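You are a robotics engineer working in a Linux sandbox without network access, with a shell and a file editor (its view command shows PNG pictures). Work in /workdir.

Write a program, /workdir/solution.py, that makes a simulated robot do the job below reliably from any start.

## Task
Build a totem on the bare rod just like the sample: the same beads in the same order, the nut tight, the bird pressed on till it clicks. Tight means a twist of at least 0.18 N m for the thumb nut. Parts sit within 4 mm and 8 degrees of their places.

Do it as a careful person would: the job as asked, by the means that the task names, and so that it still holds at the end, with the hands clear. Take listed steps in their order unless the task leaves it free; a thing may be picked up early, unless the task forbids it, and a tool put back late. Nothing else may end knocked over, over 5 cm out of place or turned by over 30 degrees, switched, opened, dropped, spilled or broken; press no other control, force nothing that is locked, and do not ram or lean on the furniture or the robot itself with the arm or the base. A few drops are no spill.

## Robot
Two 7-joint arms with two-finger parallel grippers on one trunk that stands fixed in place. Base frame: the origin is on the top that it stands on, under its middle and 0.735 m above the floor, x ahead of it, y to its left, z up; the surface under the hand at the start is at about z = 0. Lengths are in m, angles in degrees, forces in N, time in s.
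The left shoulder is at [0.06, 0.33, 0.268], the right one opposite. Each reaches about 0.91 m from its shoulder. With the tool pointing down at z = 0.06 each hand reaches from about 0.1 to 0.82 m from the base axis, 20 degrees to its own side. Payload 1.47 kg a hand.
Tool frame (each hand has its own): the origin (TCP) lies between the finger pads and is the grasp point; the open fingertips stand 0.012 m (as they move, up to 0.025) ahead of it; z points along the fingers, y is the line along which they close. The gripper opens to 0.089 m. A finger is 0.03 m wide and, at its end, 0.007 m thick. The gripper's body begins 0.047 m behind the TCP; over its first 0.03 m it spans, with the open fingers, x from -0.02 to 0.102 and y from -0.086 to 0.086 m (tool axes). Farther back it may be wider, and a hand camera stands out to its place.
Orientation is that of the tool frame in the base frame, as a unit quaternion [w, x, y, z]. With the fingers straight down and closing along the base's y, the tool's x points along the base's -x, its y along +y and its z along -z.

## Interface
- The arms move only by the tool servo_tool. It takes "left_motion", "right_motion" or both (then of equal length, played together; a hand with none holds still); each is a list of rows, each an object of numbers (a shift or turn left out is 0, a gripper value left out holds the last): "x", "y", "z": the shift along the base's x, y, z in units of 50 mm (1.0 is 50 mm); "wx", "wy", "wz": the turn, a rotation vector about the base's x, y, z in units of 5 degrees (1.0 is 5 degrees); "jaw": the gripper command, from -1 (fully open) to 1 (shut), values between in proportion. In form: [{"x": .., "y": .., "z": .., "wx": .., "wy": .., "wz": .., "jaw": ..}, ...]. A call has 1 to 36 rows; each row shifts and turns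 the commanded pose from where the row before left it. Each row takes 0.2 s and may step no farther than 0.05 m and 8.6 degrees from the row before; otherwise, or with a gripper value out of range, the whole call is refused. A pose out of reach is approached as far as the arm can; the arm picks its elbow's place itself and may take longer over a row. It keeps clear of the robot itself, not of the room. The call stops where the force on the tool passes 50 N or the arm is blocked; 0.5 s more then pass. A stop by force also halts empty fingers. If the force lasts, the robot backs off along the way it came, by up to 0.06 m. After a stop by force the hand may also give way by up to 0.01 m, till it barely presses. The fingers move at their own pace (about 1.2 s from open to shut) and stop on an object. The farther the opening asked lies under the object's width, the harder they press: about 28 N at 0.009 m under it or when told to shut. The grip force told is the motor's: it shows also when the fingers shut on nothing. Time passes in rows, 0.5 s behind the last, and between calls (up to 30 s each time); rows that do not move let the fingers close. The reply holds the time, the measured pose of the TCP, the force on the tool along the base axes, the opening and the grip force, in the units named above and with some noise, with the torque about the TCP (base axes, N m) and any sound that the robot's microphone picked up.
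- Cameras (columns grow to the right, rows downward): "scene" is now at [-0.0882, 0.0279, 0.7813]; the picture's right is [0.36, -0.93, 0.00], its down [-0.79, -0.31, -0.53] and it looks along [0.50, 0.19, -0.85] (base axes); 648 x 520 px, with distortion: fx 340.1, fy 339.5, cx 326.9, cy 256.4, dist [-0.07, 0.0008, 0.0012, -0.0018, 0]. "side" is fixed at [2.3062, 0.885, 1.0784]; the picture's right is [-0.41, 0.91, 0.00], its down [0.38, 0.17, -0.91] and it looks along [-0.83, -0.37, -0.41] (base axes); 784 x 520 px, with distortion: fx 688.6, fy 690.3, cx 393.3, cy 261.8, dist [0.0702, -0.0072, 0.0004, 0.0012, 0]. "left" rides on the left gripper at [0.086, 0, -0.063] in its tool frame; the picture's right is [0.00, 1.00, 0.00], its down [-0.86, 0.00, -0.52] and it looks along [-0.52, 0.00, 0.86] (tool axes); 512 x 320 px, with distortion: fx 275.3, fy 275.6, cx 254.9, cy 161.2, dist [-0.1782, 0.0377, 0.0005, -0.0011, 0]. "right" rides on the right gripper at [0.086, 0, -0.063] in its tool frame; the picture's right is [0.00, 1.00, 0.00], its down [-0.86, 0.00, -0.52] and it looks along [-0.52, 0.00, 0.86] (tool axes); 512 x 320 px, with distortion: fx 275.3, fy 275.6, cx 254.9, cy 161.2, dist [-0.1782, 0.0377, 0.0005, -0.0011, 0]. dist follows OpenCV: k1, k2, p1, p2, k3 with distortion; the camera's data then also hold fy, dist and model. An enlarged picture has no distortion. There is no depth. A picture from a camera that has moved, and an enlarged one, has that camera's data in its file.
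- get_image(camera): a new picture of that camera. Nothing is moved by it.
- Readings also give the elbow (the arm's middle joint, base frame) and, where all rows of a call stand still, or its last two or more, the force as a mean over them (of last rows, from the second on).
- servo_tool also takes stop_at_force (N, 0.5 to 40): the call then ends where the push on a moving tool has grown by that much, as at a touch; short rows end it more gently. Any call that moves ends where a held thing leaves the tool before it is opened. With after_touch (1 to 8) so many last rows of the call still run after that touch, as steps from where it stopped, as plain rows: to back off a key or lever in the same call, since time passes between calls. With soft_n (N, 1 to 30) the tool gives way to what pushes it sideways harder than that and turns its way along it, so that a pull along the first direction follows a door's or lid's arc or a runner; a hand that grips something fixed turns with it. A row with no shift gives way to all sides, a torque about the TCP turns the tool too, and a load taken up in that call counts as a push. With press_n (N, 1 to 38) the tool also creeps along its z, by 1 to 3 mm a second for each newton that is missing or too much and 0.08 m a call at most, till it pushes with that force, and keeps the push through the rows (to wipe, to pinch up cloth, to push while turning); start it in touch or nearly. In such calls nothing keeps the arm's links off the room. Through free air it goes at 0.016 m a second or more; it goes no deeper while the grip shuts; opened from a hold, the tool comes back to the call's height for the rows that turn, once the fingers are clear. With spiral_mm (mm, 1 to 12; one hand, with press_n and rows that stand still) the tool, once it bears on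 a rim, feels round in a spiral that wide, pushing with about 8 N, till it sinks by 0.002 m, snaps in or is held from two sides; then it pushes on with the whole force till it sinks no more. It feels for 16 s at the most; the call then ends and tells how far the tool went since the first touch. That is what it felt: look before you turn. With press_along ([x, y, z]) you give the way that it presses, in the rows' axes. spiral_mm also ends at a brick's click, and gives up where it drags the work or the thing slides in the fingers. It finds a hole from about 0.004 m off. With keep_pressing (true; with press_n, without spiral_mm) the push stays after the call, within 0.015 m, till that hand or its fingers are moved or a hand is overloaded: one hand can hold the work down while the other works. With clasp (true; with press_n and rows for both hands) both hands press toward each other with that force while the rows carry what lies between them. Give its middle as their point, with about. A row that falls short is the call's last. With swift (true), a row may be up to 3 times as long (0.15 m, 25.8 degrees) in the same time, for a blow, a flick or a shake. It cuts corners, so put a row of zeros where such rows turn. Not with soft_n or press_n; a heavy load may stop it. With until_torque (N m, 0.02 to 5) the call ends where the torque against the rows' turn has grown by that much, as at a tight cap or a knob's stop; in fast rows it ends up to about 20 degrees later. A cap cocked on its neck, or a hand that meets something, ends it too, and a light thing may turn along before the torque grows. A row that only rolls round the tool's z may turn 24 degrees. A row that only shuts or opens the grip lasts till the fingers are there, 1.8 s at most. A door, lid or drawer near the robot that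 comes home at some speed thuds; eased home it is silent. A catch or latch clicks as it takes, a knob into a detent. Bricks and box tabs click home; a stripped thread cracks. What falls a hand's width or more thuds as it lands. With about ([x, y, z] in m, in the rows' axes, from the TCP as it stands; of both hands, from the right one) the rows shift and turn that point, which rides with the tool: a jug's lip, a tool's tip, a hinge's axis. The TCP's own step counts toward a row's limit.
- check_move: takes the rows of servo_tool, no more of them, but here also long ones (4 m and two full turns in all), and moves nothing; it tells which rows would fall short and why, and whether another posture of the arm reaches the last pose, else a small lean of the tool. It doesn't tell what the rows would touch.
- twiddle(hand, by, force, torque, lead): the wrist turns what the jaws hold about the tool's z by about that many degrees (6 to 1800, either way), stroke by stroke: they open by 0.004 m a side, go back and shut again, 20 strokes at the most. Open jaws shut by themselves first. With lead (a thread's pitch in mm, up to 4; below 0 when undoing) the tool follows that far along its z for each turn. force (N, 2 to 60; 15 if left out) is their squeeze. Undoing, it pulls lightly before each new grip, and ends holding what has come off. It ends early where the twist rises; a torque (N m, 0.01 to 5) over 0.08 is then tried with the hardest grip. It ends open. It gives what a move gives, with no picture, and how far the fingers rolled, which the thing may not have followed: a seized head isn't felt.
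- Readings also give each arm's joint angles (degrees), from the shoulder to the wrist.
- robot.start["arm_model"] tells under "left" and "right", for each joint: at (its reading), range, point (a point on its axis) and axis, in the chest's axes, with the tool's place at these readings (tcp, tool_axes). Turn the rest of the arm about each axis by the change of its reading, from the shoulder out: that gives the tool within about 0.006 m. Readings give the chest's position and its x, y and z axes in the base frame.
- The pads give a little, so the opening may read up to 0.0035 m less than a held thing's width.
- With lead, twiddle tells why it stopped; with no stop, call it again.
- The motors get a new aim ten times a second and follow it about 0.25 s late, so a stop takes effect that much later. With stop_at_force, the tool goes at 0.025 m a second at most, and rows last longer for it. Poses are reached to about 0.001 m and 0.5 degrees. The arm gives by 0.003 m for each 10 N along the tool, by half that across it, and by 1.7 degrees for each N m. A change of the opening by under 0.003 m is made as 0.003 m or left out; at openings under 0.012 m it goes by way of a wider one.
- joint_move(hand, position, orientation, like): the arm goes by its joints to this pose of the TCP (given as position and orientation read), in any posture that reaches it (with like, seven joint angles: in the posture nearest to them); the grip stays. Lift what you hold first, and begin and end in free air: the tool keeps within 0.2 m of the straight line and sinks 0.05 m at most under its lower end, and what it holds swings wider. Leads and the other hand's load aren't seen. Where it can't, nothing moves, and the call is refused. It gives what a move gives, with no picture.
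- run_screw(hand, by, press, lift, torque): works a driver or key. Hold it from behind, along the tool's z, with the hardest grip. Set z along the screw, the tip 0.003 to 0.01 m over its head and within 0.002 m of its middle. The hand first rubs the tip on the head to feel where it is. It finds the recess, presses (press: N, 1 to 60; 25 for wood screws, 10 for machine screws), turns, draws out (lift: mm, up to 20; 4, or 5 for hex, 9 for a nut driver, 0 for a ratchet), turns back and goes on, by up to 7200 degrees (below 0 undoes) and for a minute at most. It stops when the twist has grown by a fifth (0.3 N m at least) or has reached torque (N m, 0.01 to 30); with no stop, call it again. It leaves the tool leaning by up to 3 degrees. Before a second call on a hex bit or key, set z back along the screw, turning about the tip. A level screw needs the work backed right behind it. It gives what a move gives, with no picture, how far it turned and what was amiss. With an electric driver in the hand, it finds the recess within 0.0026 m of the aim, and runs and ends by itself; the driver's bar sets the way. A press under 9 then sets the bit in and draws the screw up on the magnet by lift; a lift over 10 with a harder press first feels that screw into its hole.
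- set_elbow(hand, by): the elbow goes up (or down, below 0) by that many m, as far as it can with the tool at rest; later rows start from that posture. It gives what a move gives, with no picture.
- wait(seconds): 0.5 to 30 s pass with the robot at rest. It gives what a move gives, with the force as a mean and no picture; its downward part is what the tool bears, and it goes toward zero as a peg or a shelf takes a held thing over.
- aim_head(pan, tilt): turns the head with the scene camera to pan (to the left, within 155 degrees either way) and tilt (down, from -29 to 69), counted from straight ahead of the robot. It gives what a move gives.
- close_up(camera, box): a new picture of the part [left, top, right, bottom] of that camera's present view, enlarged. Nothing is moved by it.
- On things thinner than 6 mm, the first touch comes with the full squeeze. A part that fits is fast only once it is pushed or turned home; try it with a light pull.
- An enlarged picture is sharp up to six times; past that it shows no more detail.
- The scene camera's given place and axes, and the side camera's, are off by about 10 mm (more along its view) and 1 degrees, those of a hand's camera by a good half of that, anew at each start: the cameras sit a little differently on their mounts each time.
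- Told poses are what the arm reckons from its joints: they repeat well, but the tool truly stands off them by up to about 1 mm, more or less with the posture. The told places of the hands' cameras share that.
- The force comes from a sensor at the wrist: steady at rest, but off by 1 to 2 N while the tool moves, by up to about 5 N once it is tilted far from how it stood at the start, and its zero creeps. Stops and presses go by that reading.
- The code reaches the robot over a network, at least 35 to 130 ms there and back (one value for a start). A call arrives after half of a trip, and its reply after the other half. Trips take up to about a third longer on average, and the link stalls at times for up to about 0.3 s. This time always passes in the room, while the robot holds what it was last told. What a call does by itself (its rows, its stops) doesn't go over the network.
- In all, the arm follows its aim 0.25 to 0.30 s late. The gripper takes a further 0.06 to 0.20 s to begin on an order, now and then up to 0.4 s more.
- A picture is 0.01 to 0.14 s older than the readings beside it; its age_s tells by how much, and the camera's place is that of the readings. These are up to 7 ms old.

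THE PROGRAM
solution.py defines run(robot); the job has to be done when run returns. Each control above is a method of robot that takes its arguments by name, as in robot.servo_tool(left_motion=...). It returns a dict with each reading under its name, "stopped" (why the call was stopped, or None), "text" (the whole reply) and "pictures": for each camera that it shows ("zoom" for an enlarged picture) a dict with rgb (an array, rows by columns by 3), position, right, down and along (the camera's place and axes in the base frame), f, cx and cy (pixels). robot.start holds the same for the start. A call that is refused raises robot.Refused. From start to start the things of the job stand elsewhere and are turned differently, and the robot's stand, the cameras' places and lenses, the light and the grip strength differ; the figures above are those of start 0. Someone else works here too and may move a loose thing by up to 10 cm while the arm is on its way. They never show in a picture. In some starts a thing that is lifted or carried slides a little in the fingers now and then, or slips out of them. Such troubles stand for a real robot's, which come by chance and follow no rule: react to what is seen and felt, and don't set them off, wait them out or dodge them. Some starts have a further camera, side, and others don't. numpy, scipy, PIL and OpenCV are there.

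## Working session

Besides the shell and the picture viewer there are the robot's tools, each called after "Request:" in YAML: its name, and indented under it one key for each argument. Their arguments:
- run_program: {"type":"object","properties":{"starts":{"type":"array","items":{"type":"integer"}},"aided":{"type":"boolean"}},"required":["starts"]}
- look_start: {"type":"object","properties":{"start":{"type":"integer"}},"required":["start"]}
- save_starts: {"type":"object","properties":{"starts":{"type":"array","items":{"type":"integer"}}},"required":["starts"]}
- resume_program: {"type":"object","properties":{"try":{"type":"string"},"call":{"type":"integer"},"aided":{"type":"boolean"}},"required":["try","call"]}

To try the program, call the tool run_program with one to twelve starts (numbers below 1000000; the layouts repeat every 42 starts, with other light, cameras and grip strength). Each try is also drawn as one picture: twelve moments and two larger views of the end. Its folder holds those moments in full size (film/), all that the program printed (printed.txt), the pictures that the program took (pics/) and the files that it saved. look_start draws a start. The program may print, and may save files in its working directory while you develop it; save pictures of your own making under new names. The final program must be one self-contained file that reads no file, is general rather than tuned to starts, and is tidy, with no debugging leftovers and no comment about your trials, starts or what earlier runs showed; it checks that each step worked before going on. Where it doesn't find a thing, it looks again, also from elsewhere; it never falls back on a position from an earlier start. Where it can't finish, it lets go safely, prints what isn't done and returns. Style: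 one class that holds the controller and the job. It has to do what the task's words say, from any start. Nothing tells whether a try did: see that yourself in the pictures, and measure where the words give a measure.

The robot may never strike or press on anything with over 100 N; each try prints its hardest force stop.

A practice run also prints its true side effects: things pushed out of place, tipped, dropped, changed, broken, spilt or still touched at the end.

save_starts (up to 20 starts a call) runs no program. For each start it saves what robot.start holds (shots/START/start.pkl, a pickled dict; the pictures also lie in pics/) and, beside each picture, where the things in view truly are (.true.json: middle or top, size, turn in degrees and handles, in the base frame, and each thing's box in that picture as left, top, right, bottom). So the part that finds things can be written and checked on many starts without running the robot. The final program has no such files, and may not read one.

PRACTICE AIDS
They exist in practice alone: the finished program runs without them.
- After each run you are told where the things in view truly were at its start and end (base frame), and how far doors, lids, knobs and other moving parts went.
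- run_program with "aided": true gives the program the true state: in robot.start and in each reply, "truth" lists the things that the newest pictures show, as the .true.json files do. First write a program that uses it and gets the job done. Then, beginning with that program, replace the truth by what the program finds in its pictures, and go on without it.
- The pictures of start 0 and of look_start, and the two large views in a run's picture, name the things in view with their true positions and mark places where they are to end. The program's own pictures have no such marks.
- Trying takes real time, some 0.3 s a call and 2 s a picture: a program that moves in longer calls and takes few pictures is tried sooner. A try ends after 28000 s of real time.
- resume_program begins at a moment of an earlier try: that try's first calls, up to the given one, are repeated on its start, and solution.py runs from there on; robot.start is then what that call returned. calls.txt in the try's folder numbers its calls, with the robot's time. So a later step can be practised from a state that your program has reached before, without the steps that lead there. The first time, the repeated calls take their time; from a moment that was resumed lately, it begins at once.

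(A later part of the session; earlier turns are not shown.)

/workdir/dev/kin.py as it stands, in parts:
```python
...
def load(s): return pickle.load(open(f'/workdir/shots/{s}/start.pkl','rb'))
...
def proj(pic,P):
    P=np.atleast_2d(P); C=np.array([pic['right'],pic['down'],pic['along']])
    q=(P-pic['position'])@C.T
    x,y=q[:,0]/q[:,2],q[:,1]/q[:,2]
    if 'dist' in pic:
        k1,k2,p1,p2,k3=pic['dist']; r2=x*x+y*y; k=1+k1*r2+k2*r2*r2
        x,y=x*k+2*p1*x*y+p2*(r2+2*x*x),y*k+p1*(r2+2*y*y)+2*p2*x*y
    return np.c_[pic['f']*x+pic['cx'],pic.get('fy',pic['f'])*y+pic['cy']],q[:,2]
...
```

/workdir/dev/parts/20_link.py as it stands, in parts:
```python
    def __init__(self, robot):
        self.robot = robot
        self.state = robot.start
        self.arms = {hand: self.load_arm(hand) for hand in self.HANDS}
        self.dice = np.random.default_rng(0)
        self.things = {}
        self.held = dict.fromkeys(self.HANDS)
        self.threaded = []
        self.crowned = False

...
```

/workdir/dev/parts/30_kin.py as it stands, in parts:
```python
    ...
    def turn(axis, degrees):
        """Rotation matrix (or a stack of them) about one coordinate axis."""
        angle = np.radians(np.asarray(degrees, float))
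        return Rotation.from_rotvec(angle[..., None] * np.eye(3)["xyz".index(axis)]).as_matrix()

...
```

```bash
cd /workdir; ls runs; ls runs/023_start3; cat dev/mont.py dev/summ.py dev/kin.py; python3 - <<'E'
import pickle
p=pickle.load(open('runs/023_start3/R1.pkl','rb'))
print({k:(v if k!='rgb' else v.shape) for k,v in p[0].items()})
print(p[2])
E
```

```text
004_start12
005_start0
006_start0
007_start12
008_start12
009_start0
010_start0
011_start22
012_start22
013_start22
014_start22
015_start22
016_start22
017_start22
018_start22
019_start22
020_start22
021_start22
022_start22
023_start0
023_start14
023_start19
023_start26
023_start3
023_start31
023_start5
023_start9
024_start3
024_start31
025_start19
025_start3
025_start31
L0.pkl
L0.png
L1.pkl
L1.png
L2.pkl
L2.png
L3.pkl
L3.png
R1.pkl
R1.png
R2.pkl
R2.png
ball_at.pkl
ball_at.png
ball_grip.pkl
ball_grip.png
ball_on.pkl
ball_on.png
ball_over.pkl
ball_over.png
ball_pre.pkl
ball_pre.png
bell_at.pkl
bell_at.png
bell_grip.pkl
bell_grip.png
bell_on.pkl
bell_on.png
bell_over.pkl
bell_over.png
bell_pre.pkl
bell_pre.png
berry_at.pkl
berry_at.png
berry_grip.pkl
berry_grip.png
berry_on.pkl
berry_on.png
berry_over.pkl
berry_over.png
berry_pre.pkl
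berry_pre.png
bird_look.pkl
bird_look.png
calls.txt
diamond_at.pkl
diamond_at.png
diamond_grip.pkl
diamond_grip.png
diamond_on.pkl
diamond_on.png
diamond_over.pkl
diamond_over.png
diamond_pre.pkl
diamond_pre.png
drum_at.pkl
drum_at.png
drum_grip.pkl
drum_grip.png
drum_on.pkl
drum_on.png
drum_over.pkl
drum_over.png
drum_pre.pkl
drum_pre.png
film
film.png
melon_at.pkl
melon_at.png
melon_grip.pkl
melon_grip.png
melon_on.pkl
melon_on.png
melon_over.pkl
melon_over.png
melon_pre.pkl
melon_pre.png
nut_at.pkl
nut_at.png
nut_grip.pkl
nut_grip.png
nut_look.pkl
nut_look.png
nut_over.pkl
nut_over.png
nut_pre.pkl
nut_pre.png
pics
printed.txt
rod0.pkl
rod0.png
rod1.pkl
rod1.png
rod2.pkl
rod2.png
sample.pkl
sample.png
sampleZ.pkl
sampleZ.png
saucer_at.pkl
saucer_at.png
saucer_grip.pkl
saucer_grip.png
saucer_on.pkl
saucer_on.png
saucer_over.pkl
saucer_over.png
saucer_pre.pkl
saucer_pre.png
solution.py
import sys,cv2,numpy as np,glob
d=sys.argv[1]; cols=int(sys.argv[2]); names=sys.argv[3:]
if not d.startswith('/'): d=sorted(glob.glob(f'/workdir/runs/{d}*'))[-1]
fs=[f for n in names for f in sorted(glob.glob(f'{d}/{n}.png'))]
ims=[]
for f in fs:
    a=cv2.imread(f); k=min(512/a.shape[1],320/a.shape[0]); a=cv2.resize(a,None,fx=k,fy=k,interpolation=cv2.INTER_AREA)
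    t=np.zeros((320,512,3),np.uint8); t[:a.shape[0],:a.shape[1]]=a[:320,:512]; cv2.putText(t,f.split('/')[-1][:-4],(3,16),0,.6,(0,0,255),2); ims.append(t)
while len(ims)%cols: ims.append(ims[0]*0)
M=np.vstack([np.hstack(ims[i:i+cols]) for i in range(0,len(ims),cols)])
if M.shape[1]>1600: M=cv2.resize(M,None,fx=1600/M.shape[1],fy=1600/M.shape[1],interpolation=cv2.INTER_AREA)
cv2.imwrite('/tmp/m.png',M)
import json,glob,pickle,sys
import numpy as np
def things(s):
    T={}
    for f in glob.glob(f'/workdir/shots/{s}/pics/*.true.json'):
        for t in json.load(open(f))['things']: T[t['name']]=t
    return T
if __name__=='__main__':
  for s in list(range(45))+[84]:
    T=things(s)
    d=pickle.load(open(f'/workdir/shots/{s}/start.pkl','rb'))
    print('START',s,list(d['pictures']),d['left_position'],d['right_position'],d.get('head pan, tilt'),d['chest position'])
    for n,t in sorted(T.items()):
        if s<6 or 'bead' not in n: print('   ',n,t['centre'],t['size'],t['yaw'],t['tilt'],t['foot_top_z'])
import numpy as np, pickle, cv2
from scipy.spatial.transform import Rotation as Rot
def load(s): return pickle.load(open(f'/workdir/shots/{s}/start.pkl','rb'))
def Rq(q): return Rot.from_quat([q[1],q[2],q[3],q[0]]).as_matrix()
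def chain(m,q):
    T=np.eye(4); out=[]
    for p,a,d in zip(m['point'],m['axis'],np.radians(np.array(q)-m['at'])):
        a=np.array(a)/np.linalg.norm(a); R=Rot.from_rotvec(a*d).as_matrix()
        S=np.eye(4);S[:3,:3]=R;S[:3,3]=np.array(p)-R@p
        T=T@S; out.append(T)
    return out
def proj(pic,P):
    P=np.atleast_2d(P); C=np.array([pic['right'],pic['down'],pic['along']])
    q=(P-pic['position'])@C.T
    x,y=q[:,0]/q[:,2],q[:,1]/q[:,2]
    if 'dist' in pic:
        k1,k2,p1,p2,k3=pic['dist']; r2=x*x+y*y; k=1+k1*r2+k2*r2*r2
        x,y=x*k+2*p1*x*y+p2*(r2+2*x*x),y*k+p1*(r2+2*y*y)+2*p2*x*y
    return np.c_[pic['f']*x+pic['cx'],pic.get('fy',pic['f'])*y+pic['cy']],q[:,2]
if __name__=='__main__':
    np.set_printoptions(precision=4,suppress=True,linewidth=150)
    for s in (0,12,5):
      for h in ('left','right'):
        m=load(s)['arm_model'][h]; Ts=chain(m,np.zeros(7))
        print(s,h)
        print(np.array([np.r_[T[:3,:3]@p+T[:3,3],T[:3,:3]@a] for T,p,a in zip(Ts,m['point'],m['axis'])]))
        T=Ts[-1]; print(T[:3,:3]@m['tcp']+T[:3,3],(T[:3,:3]@np.array(m['tool_axes']).T).T.ravel())
        if s: break
{'position': array([ 0.43  , -0.2029,  0.5592]), 'right': array([-0.9847, -0.1742,  0.0018]), 'down': array([-0.122 ,  0.6972,  0.7064]), 'along': array([-0.1243,  0.6954, -0.7079]), 'f': 275.3, 'cx': 254.9, 'cy': 161.2, 'fy': 275.6, 'dist': array([-0.1782,  0.0377,  0.0005, -0.0011,  0.    ]), 'model': 'radial', 'age_s': 0.119, 'rgb': (320, 512, 3)}
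{'stand': {'name': 'totem stand', 'centre': [0.499, 0.217, 0.144], 'size': [0.13, 0.13, 0.288], 'yaw': -162.0, 'tilt': 0, 'foot_top_z': [0.0, 0.288]}, 'ball': {'name': 'ball bead', 'centre': [0.414, -0.083, 0.02], 'size': [0.048, 0.048, 0.04], 'yaw': 111.0, 'tilt': 0, 'foot_top_z': [0.0, 0.04]}, 'saucer': {'name': 'saucer bead', 'centre': [0.437, 0.051, 0.009], 'size': [0.056, 0.056, 0.018], 'yaw': 170.0, 'tilt': 0, 'foot_top_z': [0.0, 0.018]}, 'melon': {'name': 'melon bead', 'centre': [0.559, 0.071, 0.018], 'size': [0.047, 0.047, 0.036], 'yaw': -85.0, 'tilt': 0, 'foot_top_z': [0.0, 0.036]}, 'drum': {'name': 'drum bead', 'centre': [0.334, 0.071, 0.015], 'size': [0.041, 0.041, 0.03], 'yaw': 87.0, 'tilt': 0, 'foot_top_z': [0.0, 0.03]}, 'diamond': {'name': 'diamond bead', 'centre': [0.242, -0.004, 0.015], 'size': [0.052, 0.052, 0.03], 'yaw': 57.0, 'tilt': 0, 'foot_top_z': [0.0, 0.03]}, 'bell': {'name': 'bell bead', 'centre': [0.7, 0.195, 0.017], 'size': [0.052, 0.052, 0.034], 'yaw': -143.0, 'tilt': 0, 'foot_top_z': [0.0, 0.034]}, 'berry': {'name': 'berry bead', 'centre': [0.602, 0.286, 0.014], 'size': [0.036, 0.036, 0.027], 'yaw': 48.0, 'tilt': 0, 'foot_top_z': [0.0, 0.027]}, 'nut': {'name': 'thumb nut', 'centre': [0.319, 0.224, 0.007], 'size': [0.03, 0.03, 0.014], 'yaw': 173.0, 'tilt': 0, 'foot_top_z': [0.0, 0.014]}, 'bird': {'name': 'bird finial', 'centre': [0.547, -0.064, 0.012], 'size': [0.062, 0.026, 0.048], 'yaw': -109.0, 'tilt': 84, 'foot_top_z': [-0.009, 0.033]}, 'sample': {'name': 'sample totem', 'centre': [0.339, 0.451, 0.163], 'size': [0.13, 0.13, 0.326], 'yaw': 56.0, 'tilt': 0, 'foot_top_z': [0.0, 0.326]}, 'cone': {'name': 'cone bead', 'centre': [0.495, -0.014, 0.016], 'size': [0.048, 0.048, 0.031], 'yaw': 45.0, 'tilt': 0, 'foot_top_z': [0.0, 0.031]}, 'barrel':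 {'name': 'barrel bead', 'centre': [0.361, -0.021, 0.023], 'size': [0.038, 0.038, 0.046], 'yaw': 45.0, 'tilt': 0, 'foot_top_z': [0.0, 0.046]}}
```

```bash
cd /workdir; python3 dev/mont.py 023_start3 3 R1 R2 L0 L1 L2 L3 sample rod0 rod1
```

```text
(no output)
```

View /tmp/m.png

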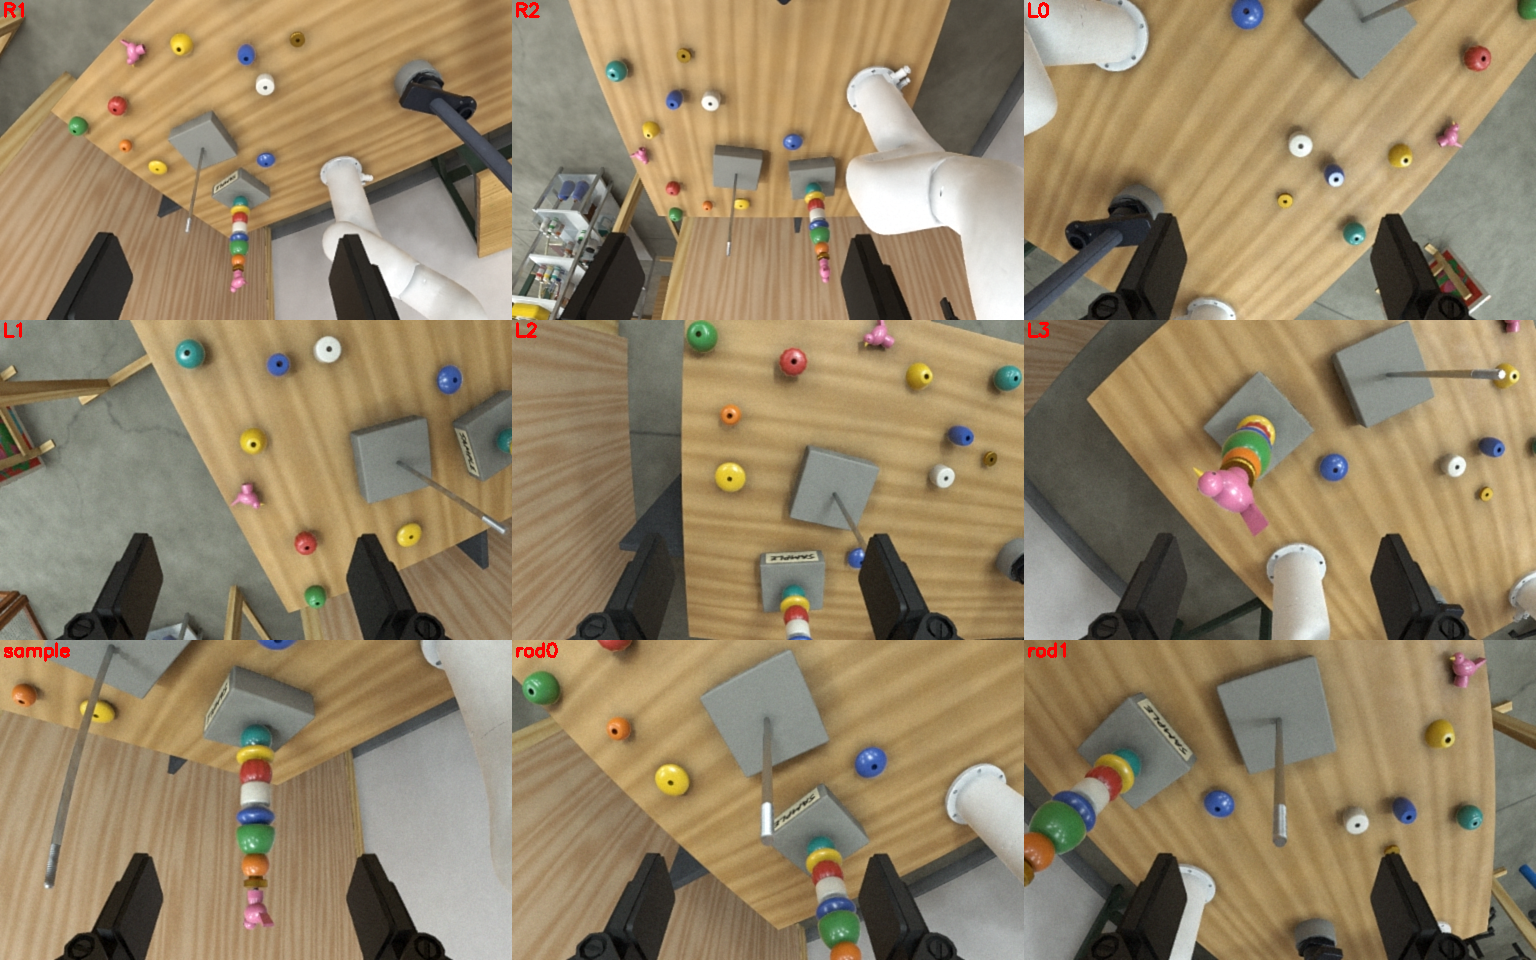

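```bash
cd /workdir; python3 dev/mont.py /workdir/runs/023_start3 3 ball_pre ball_at ball_over saucer_at saucer_grip saucer_over drum_at drum_over drum_on nut_at nut_over bird_look
```

```text
(no output)
```

View /tmp/m.png

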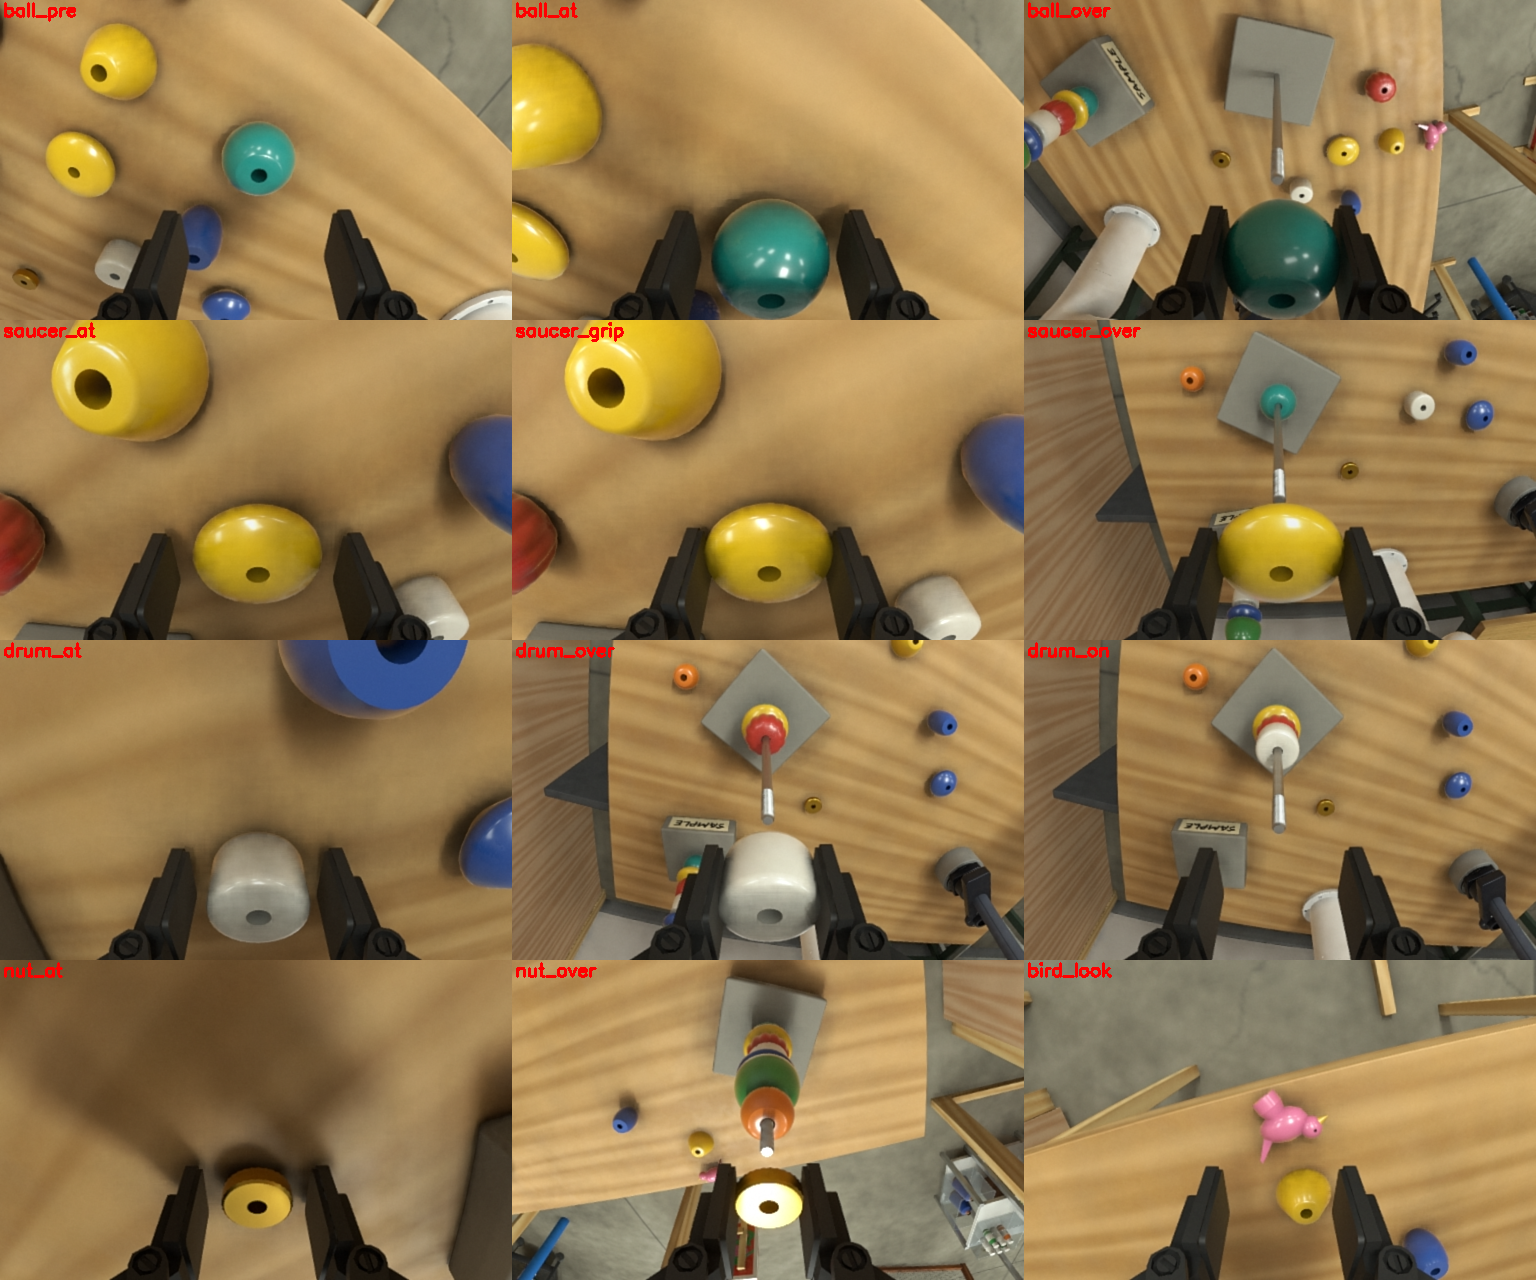

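```bash
cd /workdir; python3 - <<'E'
import pickle,numpy as np,sys
sys.path.insert(0,'dev')
from kin import load
for s in list(range(0,44,4))+[84]:
    d=load(s); print(s,[(c,p['rgb'].shape[:2],p['f'],p['cx'],p['cy'],p['dist'][:2].round(3).tolist()) for c,p in d['pictures'].items() if c in('left','right')], d['left_position'],d['right_position'])
E
for k in 5 9 14 26; do echo == $k; grep -n -i -E "left the tool|thud|slip|lost" runs/023_start$k/printed.txt | cut -c1-220 | head -8; done; sed -n 1,60p runs/023_start5/solution.py >/dev/null; tail -45 runs/023_start5/solution.py
```

```text
0 [('right', (320, 512), 275.3, 254.9, 161.2, [-0.178, 0.038]), ('left', (320, 512), 275.3, 254.9, 161.2, [-0.178, 0.038])] [0.3326, 0.4179, 0.3586] [0.5498, -0.3303, 0.2164]
4 [('right', (320, 512), 275.3, 254.9, 161.2, [-0.178, 0.038]), ('left', (320, 512), 275.3, 254.9, 161.2, [-0.178, 0.038])] [0.462, 0.3674, 0.2952] [0.4925, -0.0647, 0.358]
8 [('right', (320, 512), 275.3, 254.9, 161.2, [-0.178, 0.038]), ('left', (320, 512), 275.3, 254.9, 161.2, [-0.178, 0.038])] [0.4546, 0.3655, 0.2791] [0.4624, 0.0217, 0.2999]
12 [('right', (320, 512), 275.3, 254.9, 161.2, [-0.178, 0.038]), ('left', (320, 512), 275.3, 254.9, 161.2, [-0.178, 0.038])] [0.4497, 0.4898, 0.329] [0.4621, 0.0165, 0.3625]
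16 [('right', (320, 512), 275.3, 254.9, 161.2, [-0.178, 0.038]), ('left', (320, 512), 275.3, 254.9, 161.2, [-0.178, 0.038])] [0.3984, 0.2353, 0.3069] [0.3891, -0.0441, 0.3378]
20 [('right', (320, 512), 275.3, 254.9, 161.2, [-0.178, 0.038]), ('left', (320, 512), 275.3, 254.9, 161.2, [-0.178, 0.038])] [0.4706, 0.4404, 0.3232] [0.4621, -0.0214, 0.3374]
24 [('right', (320, 512), 275.3, 254.9, 161.2, [-0.178, 0.038]), ('left', (320, 512), 275.3, 254.9, 161.2, [-0.178, 0.038])] [0.2561, 0.2963, 0.3218] [0.5363, -0.032, 0.2781]
28 [('right', (320, 512), 275.3, 254.9, 161.2, [-0.178, 0.038]), ('left', (320, 512), 275.3, 254.9, 161.2, [-0.178, 0.038])] [0.4101, 0.36, 0.2707] [0.4626, -0.0164, 0.3573]
32 [('right', (320, 512), 275.3, 254.9, 161.2, [-0.178, 0.038]), ('left', (320, 512), 275.3, 254.9, 161.2, [-0.178, 0.038])] [0.364, 0.4513, 0.3142] [0.4339, -0.3301, 0.3142]
36 [('right', (320, 512), 275.3, 254.9, 161.2, [-0.178, 0.038]), ('left', (320, 512), 275.3, 254.9, 161.2, [-0.178, 0.038])] [0.3845, 0.2572, 0.3192] [0.3806, -0.0917, 0.3477]
40 [('right', (320, 512), 275.3, 254.9, 161.2, [-0.178, 0.038]), ('left', (320, 512), 275.3, 254.9, 161.2, [-0.178, 0.038])] [0.4624, 0.4447, 0.3283] [0.4627, -0.0175, 0.2661]
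84 [('right', (320, 512), 275.3, 254.9, 161.2, [-0.178, 0.038]), ('left', (320, 512), 275.3, 254.9, 161.2, [-0.178, 0.038])] [0.3299, 0.372, 0.3646] [0.5499, -0.33, 0.2162]
== 5
2:52 joint l 68.6 [0.6631, 0.057, 0.1064] F [0.1, -0.2, 0.1] T [0.02, 0.01, 0.0] o 0.0 3.2 ['stopped (left hand): the held thing left the tool; the commanded pose is now the measured one']
== 9
== 14
2:72 joint l 94.8 [0.4835, 0.3183, 0.2982] F [-0.2, -0.1, 0.2] T [0.0, -0.03, 0.0] o 0.0444 0.1 ['stopped (left hand): the held thing left the tool; the commanded pose is now the measured one']
== 26
        s.move(h,p+[0,0,.06],R); s.shot(h,'bird_pre'); s.move(h,p,R); s.shot(h,'bird_at'); s.tell('bird'); s.grip(h,0); s.shot(h,'bird_grip'); s.tell('bird')
        P,T=s.pose(h); s.held[h]=Record(position=T.T@(O-P),axes=T.T@A,kind=t.kind); print('o',s.opening(h),s.held[h].position)
        s.shift(h,[0,0,.08]); del s.things['bird']; s.tell('bird'); s.shot(h,'bird_up')
def zoom(s,h,pts,name):
    pic=s.shot(h,name); C=np.array([pic['right'],pic['down'],pic['along']]); q=(np.array(pts)-pic['position'])@C.T; x=q[:,:2]/q[:,2:]; x=x*(1-.178*(x**2).sum(1,keepdims=True))*275+[255,161]
    b=np.clip(np.r_[x.min(0)-15,x.max(0)+15],0,[512,320,512,320]); s.calls+=1
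    z=s.robot.close_up(camera=h,box=[int(a) for a in b])['pictures']['zoom']
    cv2.imwrite(name+'Z.png',z['rgb'][:,:,::-1]); pickle.dump((z,{k:v for k,v in s.state.items() if k!='pictures'},s.truth,h),open(name+'Z.pkl','wb'))
def run(robot):
    s=Aid(robot); h='right'; known=s.things; s.things={}; s.blind=True
    p,R=s.pose(h); s.move(h,np.r_[p[:2],.41])
    for i,y in enumerate((125,90,55)):
        known.update(s.things); s.things={}
        if s.watch([h],[.35,.25,.1],[.65,.7],[45,35],[y,y-10,y+10]): s.shot(h,f'R{i}')
        else: print('no view R',i)
    known.update(s.things); s.things=known
    s.park(h); h='left'
    for i,(t,y) in enumerate((((.3,.05),300),((.6,.05),20),((.55,.35),100),((.25,.4),190))):
        if s.watch([h],[*t,0],[.5,.55,.6],[20,30,10],np.arange(-40,41,20)+y): s.shot(h,f'L{i}')
        else: print('no view L',i)
    S=s.things['sample'].position
    g=s.watch(s.HANDS,S+[0,0,.16],[.36,.42,.5],[70,60,50])
    if g: zoom(s,g,[S+[0,0,.04],S+[0,0,.33]],'sample')
    else: print('no sample view')
    S=s.things['stand'].position
    yaw=np.arange(0,360,20.); 
    for i in range(3):
        r=s.reach([h],np.tile(S+[0,0,.325],(len(yaw),1)),s.facing(yaw),yaw*0,spare=('stand',))
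        if r: s.shot(h,f'rod{i}'); y=yaw[r[1]]; yaw=yaw[np.abs((yaw-y+180)%360-180)>85]
        if not len(yaw): break
    for n in 'ball saucer melon drum diamond bell berry'.split():
        try:
            s.pick(h,n)
        except TypeError: print('cannot pick',n); continue
        H=s.held[h].kind.height; s.over(h,.288+.035+H/2); s.shot(h,n+'_over'); t=s.truth[n]
        P,A=s.pose(h); d=np.array(t['centre'])-P-A@s.held[h].position
        if np.abs(d).max()>.0025 or t['tilt']>2: print('SLID',n,d*1000,t['centre'],t['tilt'],s.opening(h))
        if s.opening(h)<.01: s.held[h]=None; s.grip(h,.08); continue
        s.shift(h,[*-d[:2],-.015]); ok=s.shift(h,[0,0,-.02-min(H+.004,.288-s.stack_top()-.002)],stop_at_force=3)
        s.grip(h,s.opening(h)+.014); s.held[h]=None; s.threaded.append(n); s.shift(h,[0,0,.06]); s.shot(h,n+'_on')
    for n in ('bird','nut'):
        if s.watch([h],s.things[n].position,[.2,.25],[20,30,40]): s.shot(h,n+'_look')
    try:
        s.pick(h,'nut',z=.0265); s.over(h,.32,down=.03); s.shot(h,'nut_over'); s.tell('nut')
    except TypeError: print('cannot pick nut')
```

```bash
mkdir -p /workdir/dev && cd /workdir/dev && cat > parts/15_kinds.py <<'E'

    # Turned things: colour and outline as (radius, height) in mm from the foot up.
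    TURNED = {
        "ball": ("teal", ((11.4, 0), (15.5, 3), (19, 7), (21.4, 11.5), (22.7, 16), (23, 20))),
        "saucer": ("yellow", ((13, 0), (19.5, 1.6), (25, 4), (27, 7.5), (27.1, 9))),
        "melon": ("red", ((13.5, 0), (19.5, 4), (21.7, 10), (22.5, 18))),
        "drum": ("white", ((17, 0), (19, 0.8), (20, 3), (20, 15))),
        "diamond": ("blue", ((13, 0), (23.3, 10), (25, 13), (25, 15))),
        "berry": ("orange", ((10.8, 0), (13.7, 3), (16.2, 7.5), (17.3, 13.5))),
        "barrel": ("blue", ((13, 0), (17, 12), (18, 23))),
        "bell": ("green", ((23, 0), (25, 1.5), (25, 7), (23.5, 16), (21, 24), (16.5, 31), (12, 34))),
        "cone": ("yellow", ((20, 0), (23, 2), (23, 6), (11, 31))),
        "nut": ("brass", ((8.6, 0), (8.6, 4.2), (13.5, 4.2), (15, 5.5), (15, 12.8), (13.7, 14))),
    }
    ONE_WAY_UP = ("bell", "cone", "nut", "bird")
E
cat > parts/35_shapes.py <<'E'

    # ------------------------------------------------------------------ shapes

    @staticmethod
    def lathe(outline, sides=32):
        """Points on the body that an outline of (radius, height) sweeps around z."""
        angle = np.linspace(0, 2 * np.pi, sides, endpoint=False)
        return np.vstack([np.c_[r * np.cos(angle), r * np.sin(angle), np.full(sides, z)] for r, z in outline])

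    def catalogue(self):
        """Each kind of thing as a union of convex point clouds about its middle, with z along its hole."""
        def kind(name, colour, parts, hole):
            height = np.ptp(np.vstack(parts)[:, 2]) / 1000
            parts = [part / 1000 - [0, 0, height / 2] for part in parts]
            cloud = np.vstack(parts)
            return Record(name=name, colour=colour, parts=parts, cloud=cloud, hole=hole, height=height,
                          reach=np.hypot(*cloud.T[:2]).max())

        kinds = []
        for name, (colour, outline) in self.TURNED.items():
            if name not in self.ONE_WAY_UP:
                outline += tuple((r, 2 * outline[-1][1] - z) for r, z in outline[-2::-1])
            pieces = (outline[:2], outline[2:]) if name == "nut" else (outline,)
            kinds.append(kind(name, colour, [self.lathe(piece) for piece in pieces], 0.00435 if name == "nut" else 0.005))
        ball = self.lathe([(np.sin(a), np.cos(a)) for a in np.linspace(0, np.pi, 13)], 24)
        tail = [(x + side * 0.9, y, z + side * 1.2) for x, z in ((-17, 26), (-32.5, 38.5)) for y in (-7, 7) for side in (-1, 1)]
        kinds.append(kind("bird", "pink", [
            self.lathe(((9.5, 0), (9.5, 9), (7.5, 16))), ball * (18.7, 12, 11.3) @ self.turn("y", 12) + (0, 0, 26.5),
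            ball * 7.8 + (13.8, 0, 38.7), np.array(tail)], 0.004))
        block = np.array([(x, y, z) for x in (-0.5, 0.5) for y in (-0.5, 0.5) for z in (0, 1)])
        block *= (self.BASE_SIDE, self.BASE_SIDE, self.BASE_TOP)
        kinds.append(Record(name="base", colour="grey", parts=[block], cloud=block, hole=0))
        return {kind.name: kind for kind in kinds}
E
cat > data.py <<'E'
import sys,glob,pickle,os,subprocess,numpy as np,cv2
from types import SimpleNamespace as Record
np.set_printoptions(precision=4,suppress=True,linewidth=190)
src=''.join(open(f).read() for f in sorted(glob.glob('/workdir/dev/parts/[0-8]*.py')))
open('/tmp/prog.py','w').write(src); sys.path.insert(0,'/tmp')
import prog; TB=prog.TotemBuilder
SHORT={'totem':'stand','thumb':'nut'}
def builder(k):
    start=pickle.load(open(f'/workdir/shots/{k}/start.pkl','rb'))
    return TB(Record(start=start))
def true_thing(s,n,t):
    p=np.array(t['centre'],float); A=s.turn('z',t['yaw'])
    if n in('stand','sample'): p[2]=0; return Record(name=n,kind=s.kinds['base'],position=p,axes=A)
    if n=='bird':
        A=A@s.turn('x',t['tilt']); p=p+A@[.002,0,s.kinds['bird'].height/2-.0235]
    return Record(name=n,kind=s.kinds[n],position=p,axes=A)
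def shot(run,name):
    d=pickle.load(open(f'/workdir/runs/{run}/{name}.pkl','rb'))
    return d if len(d)==4 else (*d,'left')
RUNS=[f'023_start{k}' for k in (0,3,5,9,14,19,26,31)]
E
sed -i 's/        self.things = {}/        self.kinds = self.catalogue()\n        self.things = {}/' parts/20_link.py
cat > col.py <<'E'
from data import *
from kin import proj
import json
from summ import things
# colour statistics from start pictures + dataset
rows=[]
def sample(s,pic,truth,tag):
    rgb=pic['rgb'].astype(float)
    cam=np.array(pic['position'])
    # table colour: median of pixels of a grid of table points
    G=np.array([(x,y,0) for x in np.arange(.2,.7,.01) for y in np.arange(-.1,.45,.01)])
    uv,z=proj(pic,G); q=(G-cam)@np.array([pic['right'],pic['down']]).T/z[:,None]
    ok=(z>0)&(np.abs(q)<[1.1,.65]).all(1)&(uv>0).all(1)&(uv<[511,200]).all(1)
    if ok.sum()<30: return
    tab=np.median(rgb[uv[ok,1].astype(int),uv[ok,0].astype(int)],axis=0)
    rows.append((tag,'table',tab,tab))
    for n,t in truth.items():
        p=np.array(t['centre'],float); r=.4*t['size'][0]/2
        if n=='sample': continue
        if n=='stand': p[2]=.045; r=.04
        if n=='bird': r=.005
        uv,z=proj(pic,p); uv=uv[0]; rad=r/z[0]*275; q=(p-cam)@np.array([pic['right'],pic['down']]).T/z[0]
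        if z[0]<0 or (np.abs(q)>[1.1,.65]).any() or z[0]>.3+.3*(n=='stand') or uv.min()<rad or uv[0]>511-rad or uv[1]>(200 if abs(uv[0]-255)>30 else 300): continue
        m=np.zeros(rgb.shape[:2],np.uint8); cv2.circle(m,tuple(uv.astype(int).tolist()),int(rad)+1,1,-1)
        px=rgb[m>0]
        for c in px[np.random.randint(len(px),size=12)]: rows.append((tag,n,c,tab))
for run in RUNS:
    k=int(run.split('start')[1]); s=builder(k)
    for f in sorted(glob.glob(f'/workdir/runs/{run}/*.pkl')):
        n=os.path.basename(f)[:-4]
        if n.endswith(('Z','_on','_grip')): continue
        pic,st,truth,h=shot(run,n); sample(s,pic,truth,f'{k}{h[0]}')
pickle.dump(rows,open('/tmp/rows.pkl','wb'))
import collections
by=collections.defaultdict(list)
for tag,n,c,tab in rows: by[tag].append(tab) if n=='table' else None
for tag,v in by.items():
    v=np.array(v); L=np.log(v); print(tag,np.median(v,0),np.median(L[:,[0,2]]-L[:,[1]],0),np.std(L[:,[0,2]]-L[:,[1]],0),v[:,1].min(),v[:,1].max())
COL=dict(ball=(0,160,160),saucer=(230,220,0),cone=(230,220,0),melon=(255,0,0),drum=(150,150,255),diamond=(0,0,255),barrel=(0,0,255),bell=(0,160,0),berry=(255,128,0),nut=(0,0,0),bird=(255,100,200),stand=(128,128,128),table=(160,90,30))
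im=np.full((800,1600,3),255,np.uint8)
for tag,n,c,tab in rows:
    for j,cc in enumerate((c,c/tab*np.array([180,140,90])*tab[1]/140)):
        L=np.log(cc+6); x,y=L[0]-L[1],L[2]-L[1]
        cv2.circle(im,(int(400+800*j+x*180),int(300-y*180)),1,COL[n][::-1],-1)
for j in (0,1):
    for g in np.arange(-2,2.1,.5):
        cv2.line(im,(int(400+800*j+g*180),0),(int(400+800*j+g*180),800),(220,220,220)); cv2.line(im,(0,int(300-g*180)),(1600,int(300-g*180)),(220,220,220))
cv2.imwrite('/tmp/m.png',im)
E
python3 col.py
```

```text
0l [181. 139.  93.] [ 0.2603 -0.3784] [0.0311 0.0638] 73.0 151.0
0r [163.  130.5  89.5] [ 0.2227 -0.3784] [0.01  0.027] 126.0 135.0
3l [168. 135.  86.] [ 0.2217 -0.4583] [0.0166 0.0469] 88.5 156.0
3r [174.5 139.   86.5] [ 0.2277 -0.4754] [0.0059 0.0205] 133.0 145.0
5l [165.  128.   89.5] [ 0.2551 -0.3656] [0.0273 0.0336] 94.0 137.0
5r [169.5 135.5  96.5] [ 0.2238 -0.3395] [0.0037 0.0266] 134.0 137.0
9l [135.5 109.   75.5] [ 0.2152 -0.3615] [0.0334 0.0532] 83.0 128.0
9r [146. 115.  77.] [ 0.239  -0.4034] [0.0061 0.0302] 108.0 122.0
14l [210.5 163.  113.5] [ 0.2616 -0.3827] [0.0377 0.0473] 94.5 175.0
14r [213.5 174.5 127.5] [ 0.2018 -0.3157] [0.0047 0.041 ] 170.0 179.0
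19l [193.   160.25 111.5 ] [ 0.1855 -0.3489] [0.0221 0.0583] 109.0 181.0
19r [196.5 155.5 106. ] [ 0.2342 -0.3844] [0.006  0.0277] 151.0 160.0
26l [176. 137.  91.] [ 0.2705 -0.4214] [0.0341 0.051 ] 93.5 165.0
26r [167.  129.5  84.5] [ 0.2544 -0.4277] [0.0056 0.0299] 128.0 131.0
31l [171.   145.75 102.  ] [ 0.1607 -0.3345] [0.026  0.0379] 95.0 169.0
31r [187.5 153.  105.5] [ 0.2033 -0.3726] [0.0003 0.0296] 151.0 155.0
```

View /tmp/m.png

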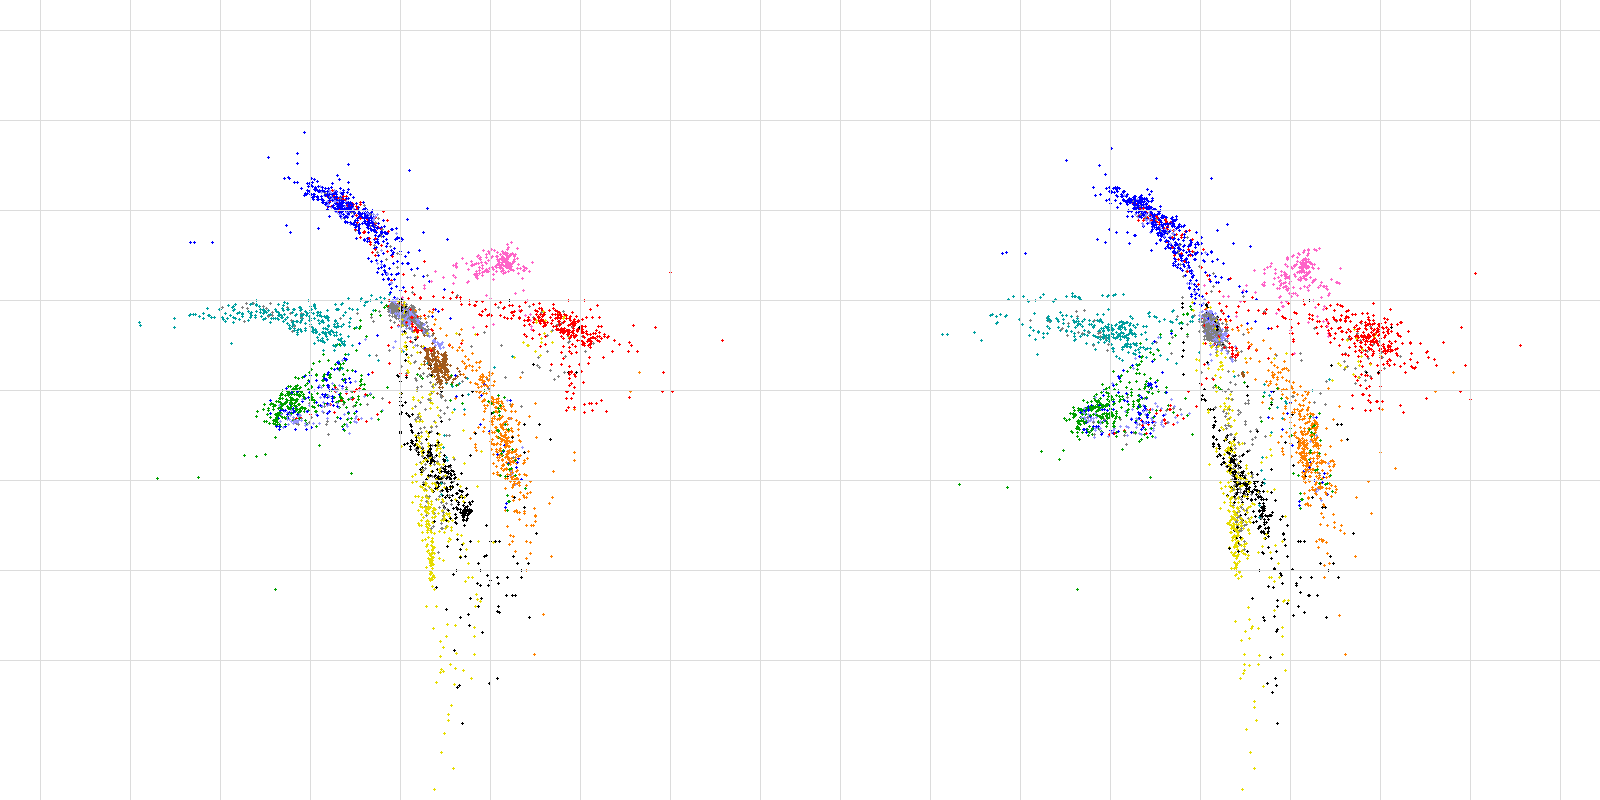

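```bash
cd /workdir/dev && cat >> parts/15_kinds.py <<'E'
    # Each colour is a stretch in the plane of log(red / green) and log(blue / green).
    COLOURS = {
        "wood": ((0.18, -0.3), (0.33, -0.55)), "grey": ((0, 0), (0.06, -0.12)), "teal": ((-0.25, -0.1), (-1.3, -0.1)),
        "green": ((-0.25, -0.4), (-0.8, -0.75)), "blue": ((-0.1, 0.25), (-0.7, 0.8)), "pink": ((0.3, 0.12), (0.7, 0.25)),
        "red": ((0.6, -0.12), (1.4, -0.35)), "orange": ((0.52, -0.62), (0.8, -1.3)), "yellow": ((0.12, -0.65), (0.35, -1.7)),
    }
E
sed -i 's/("white",/("grey",/; s/("brass",/("yellow",/' parts/15_kinds.py
cat > parts/40_sight.py <<'E'

    # ------------------------------------------------------------------ pictures

    def develop(self, hand, picture):
        """A hand camera's picture, freed of distortion, with a colour label for each pixel (-1 where it shows nothing)."""
        lens = np.array([[picture["f"], 0, picture["cx"]], [0, picture["fy"], picture["cy"]], [0, 0, 1]])
        size = (np.array(picture["rgb"].shape[1::-1]) * 1.2).astype(int)
        pinhole = np.array([[picture["f"], 0, size[0] / 2], [0, picture["f"], size[1] / 2], [0, 0, 1]])
        maps = cv2.initUndistortRectifyMap(lens, np.array(picture["dist"]), None, pinhole, size.tolist(), cv2.CV_32FC1)
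        rgb = cv2.remap(picture["rgb"], *maps, cv2.INTER_CUBIC, borderMode=cv2.BORDER_REPLICATE).astype(np.float32)
        inside = cv2.remap(np.ones(picture["rgb"].shape[:2], np.uint8), *maps, cv2.INTER_NEAREST) > 0
        log = np.log(cv2.GaussianBlur(rgb, (0, 0), 0.7) + 6)
        chroma = log[..., 0] - log[..., 1] + 1j * (log[..., 2] - log[..., 1])
        gaps = []
        for near, far in self.COLOURS.values():
            along = (chroma - complex(*near)) / complex(*np.subtract(far, near))
            gaps.append(np.abs(along - along.real.clip(0, 1)) * np.hypot(*np.subtract(far, near)))
        label = np.where(inside, np.argmin(gaps, axis=0), -1).astype(np.int8)
        axes = Rotation.from_matrix(np.transpose([picture[key] for key in ("right", "down", "along")])).as_matrix()
        return Record(hand=hand, rgb=rgb, label=label, f=picture["f"], centre=size / 2,
                      position=np.array(picture["position"]), axes=axes)
E
cat > lab.py <<'E'
from data import *
import time
PAL=np.array([(160,120,70),(128,128,128),(0,200,200),(0,140,0),(0,0,255),(255,120,220),(255,0,0),(255,128,0),(255,255,0),(0,0,0)],np.uint8)
ims=[]
for a in sys.argv[1:]:
    k,n=a.split(':'); s=builder(int(k)); pic,st,tr,h=shot(f'023_start{k}',n); t=time.time(); v=s.develop(h,pic); t=time.time()-t
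    ims.append(np.hstack([v.rgb.astype(np.uint8),PAL[v.label]]))
print(t)
M=np.vstack([np.hstack(ims[i:i+2]) for i in range(0,len(ims),2)]); M=cv2.resize(M,None,fx=1800/M.shape[1],fy=1800/M.shape[1],interpolation=cv2.INTER_AREA)
cv2.imwrite('/tmp/m.png',M[:,:,::-1])
E
python3 lab.py 3:R1 14:R2 9:L0 26:L1 31:sample 3:nut_at 14:nut_over 9:drum_at 19:bird_look 26:bell_over
```

```text
Traceback (most recent call last):
  File "/workdir/dev/lab.py", line 6, in <module>
    k,n=a.split(':'); s=builder(int(k)); pic,st,tr,h=shot(f'023_start{k}',n); t=time.time(); v=s.develop(h,pic); t=time.time()-t
                                                     ~~~~^^^^^^^^^^^^^^^^^^^
  File "/workdir/dev/data.py", line 18, in shot
    d=pickle.load(open(f'/workdir/runs/{run}/{name}.pkl','rb'))
                  ~~~~^^^^^^^^^^^^^^^^^^^^^^^^^^^^^^^^^^^^^^^^
FileNotFoundError: [Errno 2] No such file or directory: '/workdir/runs/023_start14/nut_over.pkl'
```

View /tmp/m.png

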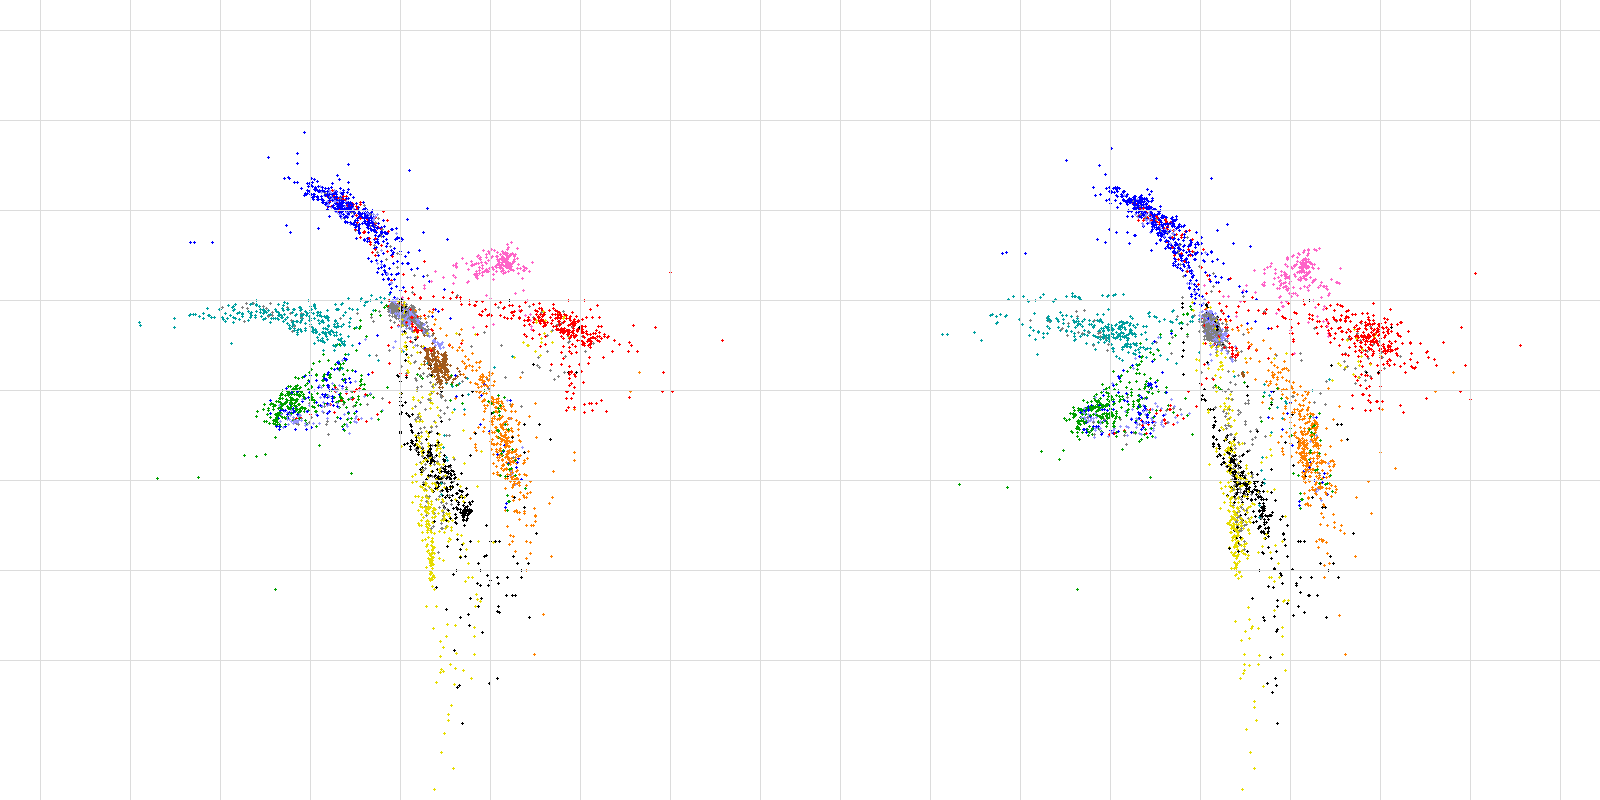

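```bash
cd /workdir/dev && for r in ../runs/023*; do echo $r $(ls $r/*.pkl | wc -l) $(cd $r; ls nut*.pkl bird*.pkl 2>/dev/null); done; python3 lab.py 3:R1 14:R2 9:L0 26:L1 31:sample 3:nut_at 19:nut_over 9:drum_at 19:bird_look 26:bell_over
```

```text
../runs/023_start0 41 bird_look.pkl nut_look.pkl
../runs/023_start14 19
../runs/023_start19 52 bird_look.pkl nut_at.pkl nut_grip.pkl nut_look.pkl nut_over.pkl nut_pre.pkl
../runs/023_start26 51 bird_look.pkl nut_at.pkl nut_grip.pkl nut_look.pkl nut_over.pkl nut_pre.pkl
../runs/023_start3 52 bird_look.pkl nut_at.pkl nut_grip.pkl nut_look.pkl nut_over.pkl nut_pre.pkl
../runs/023_start31 52 bird_look.pkl nut_at.pkl nut_grip.pkl nut_look.pkl nut_over.pkl nut_pre.pkl
../runs/023_start5 14
../runs/023_start9 51 bird_look.pkl nut_at.pkl nut_grip.pkl nut_look.pkl nut_over.pkl nut_pre.pkl
0.03784751892089844
```

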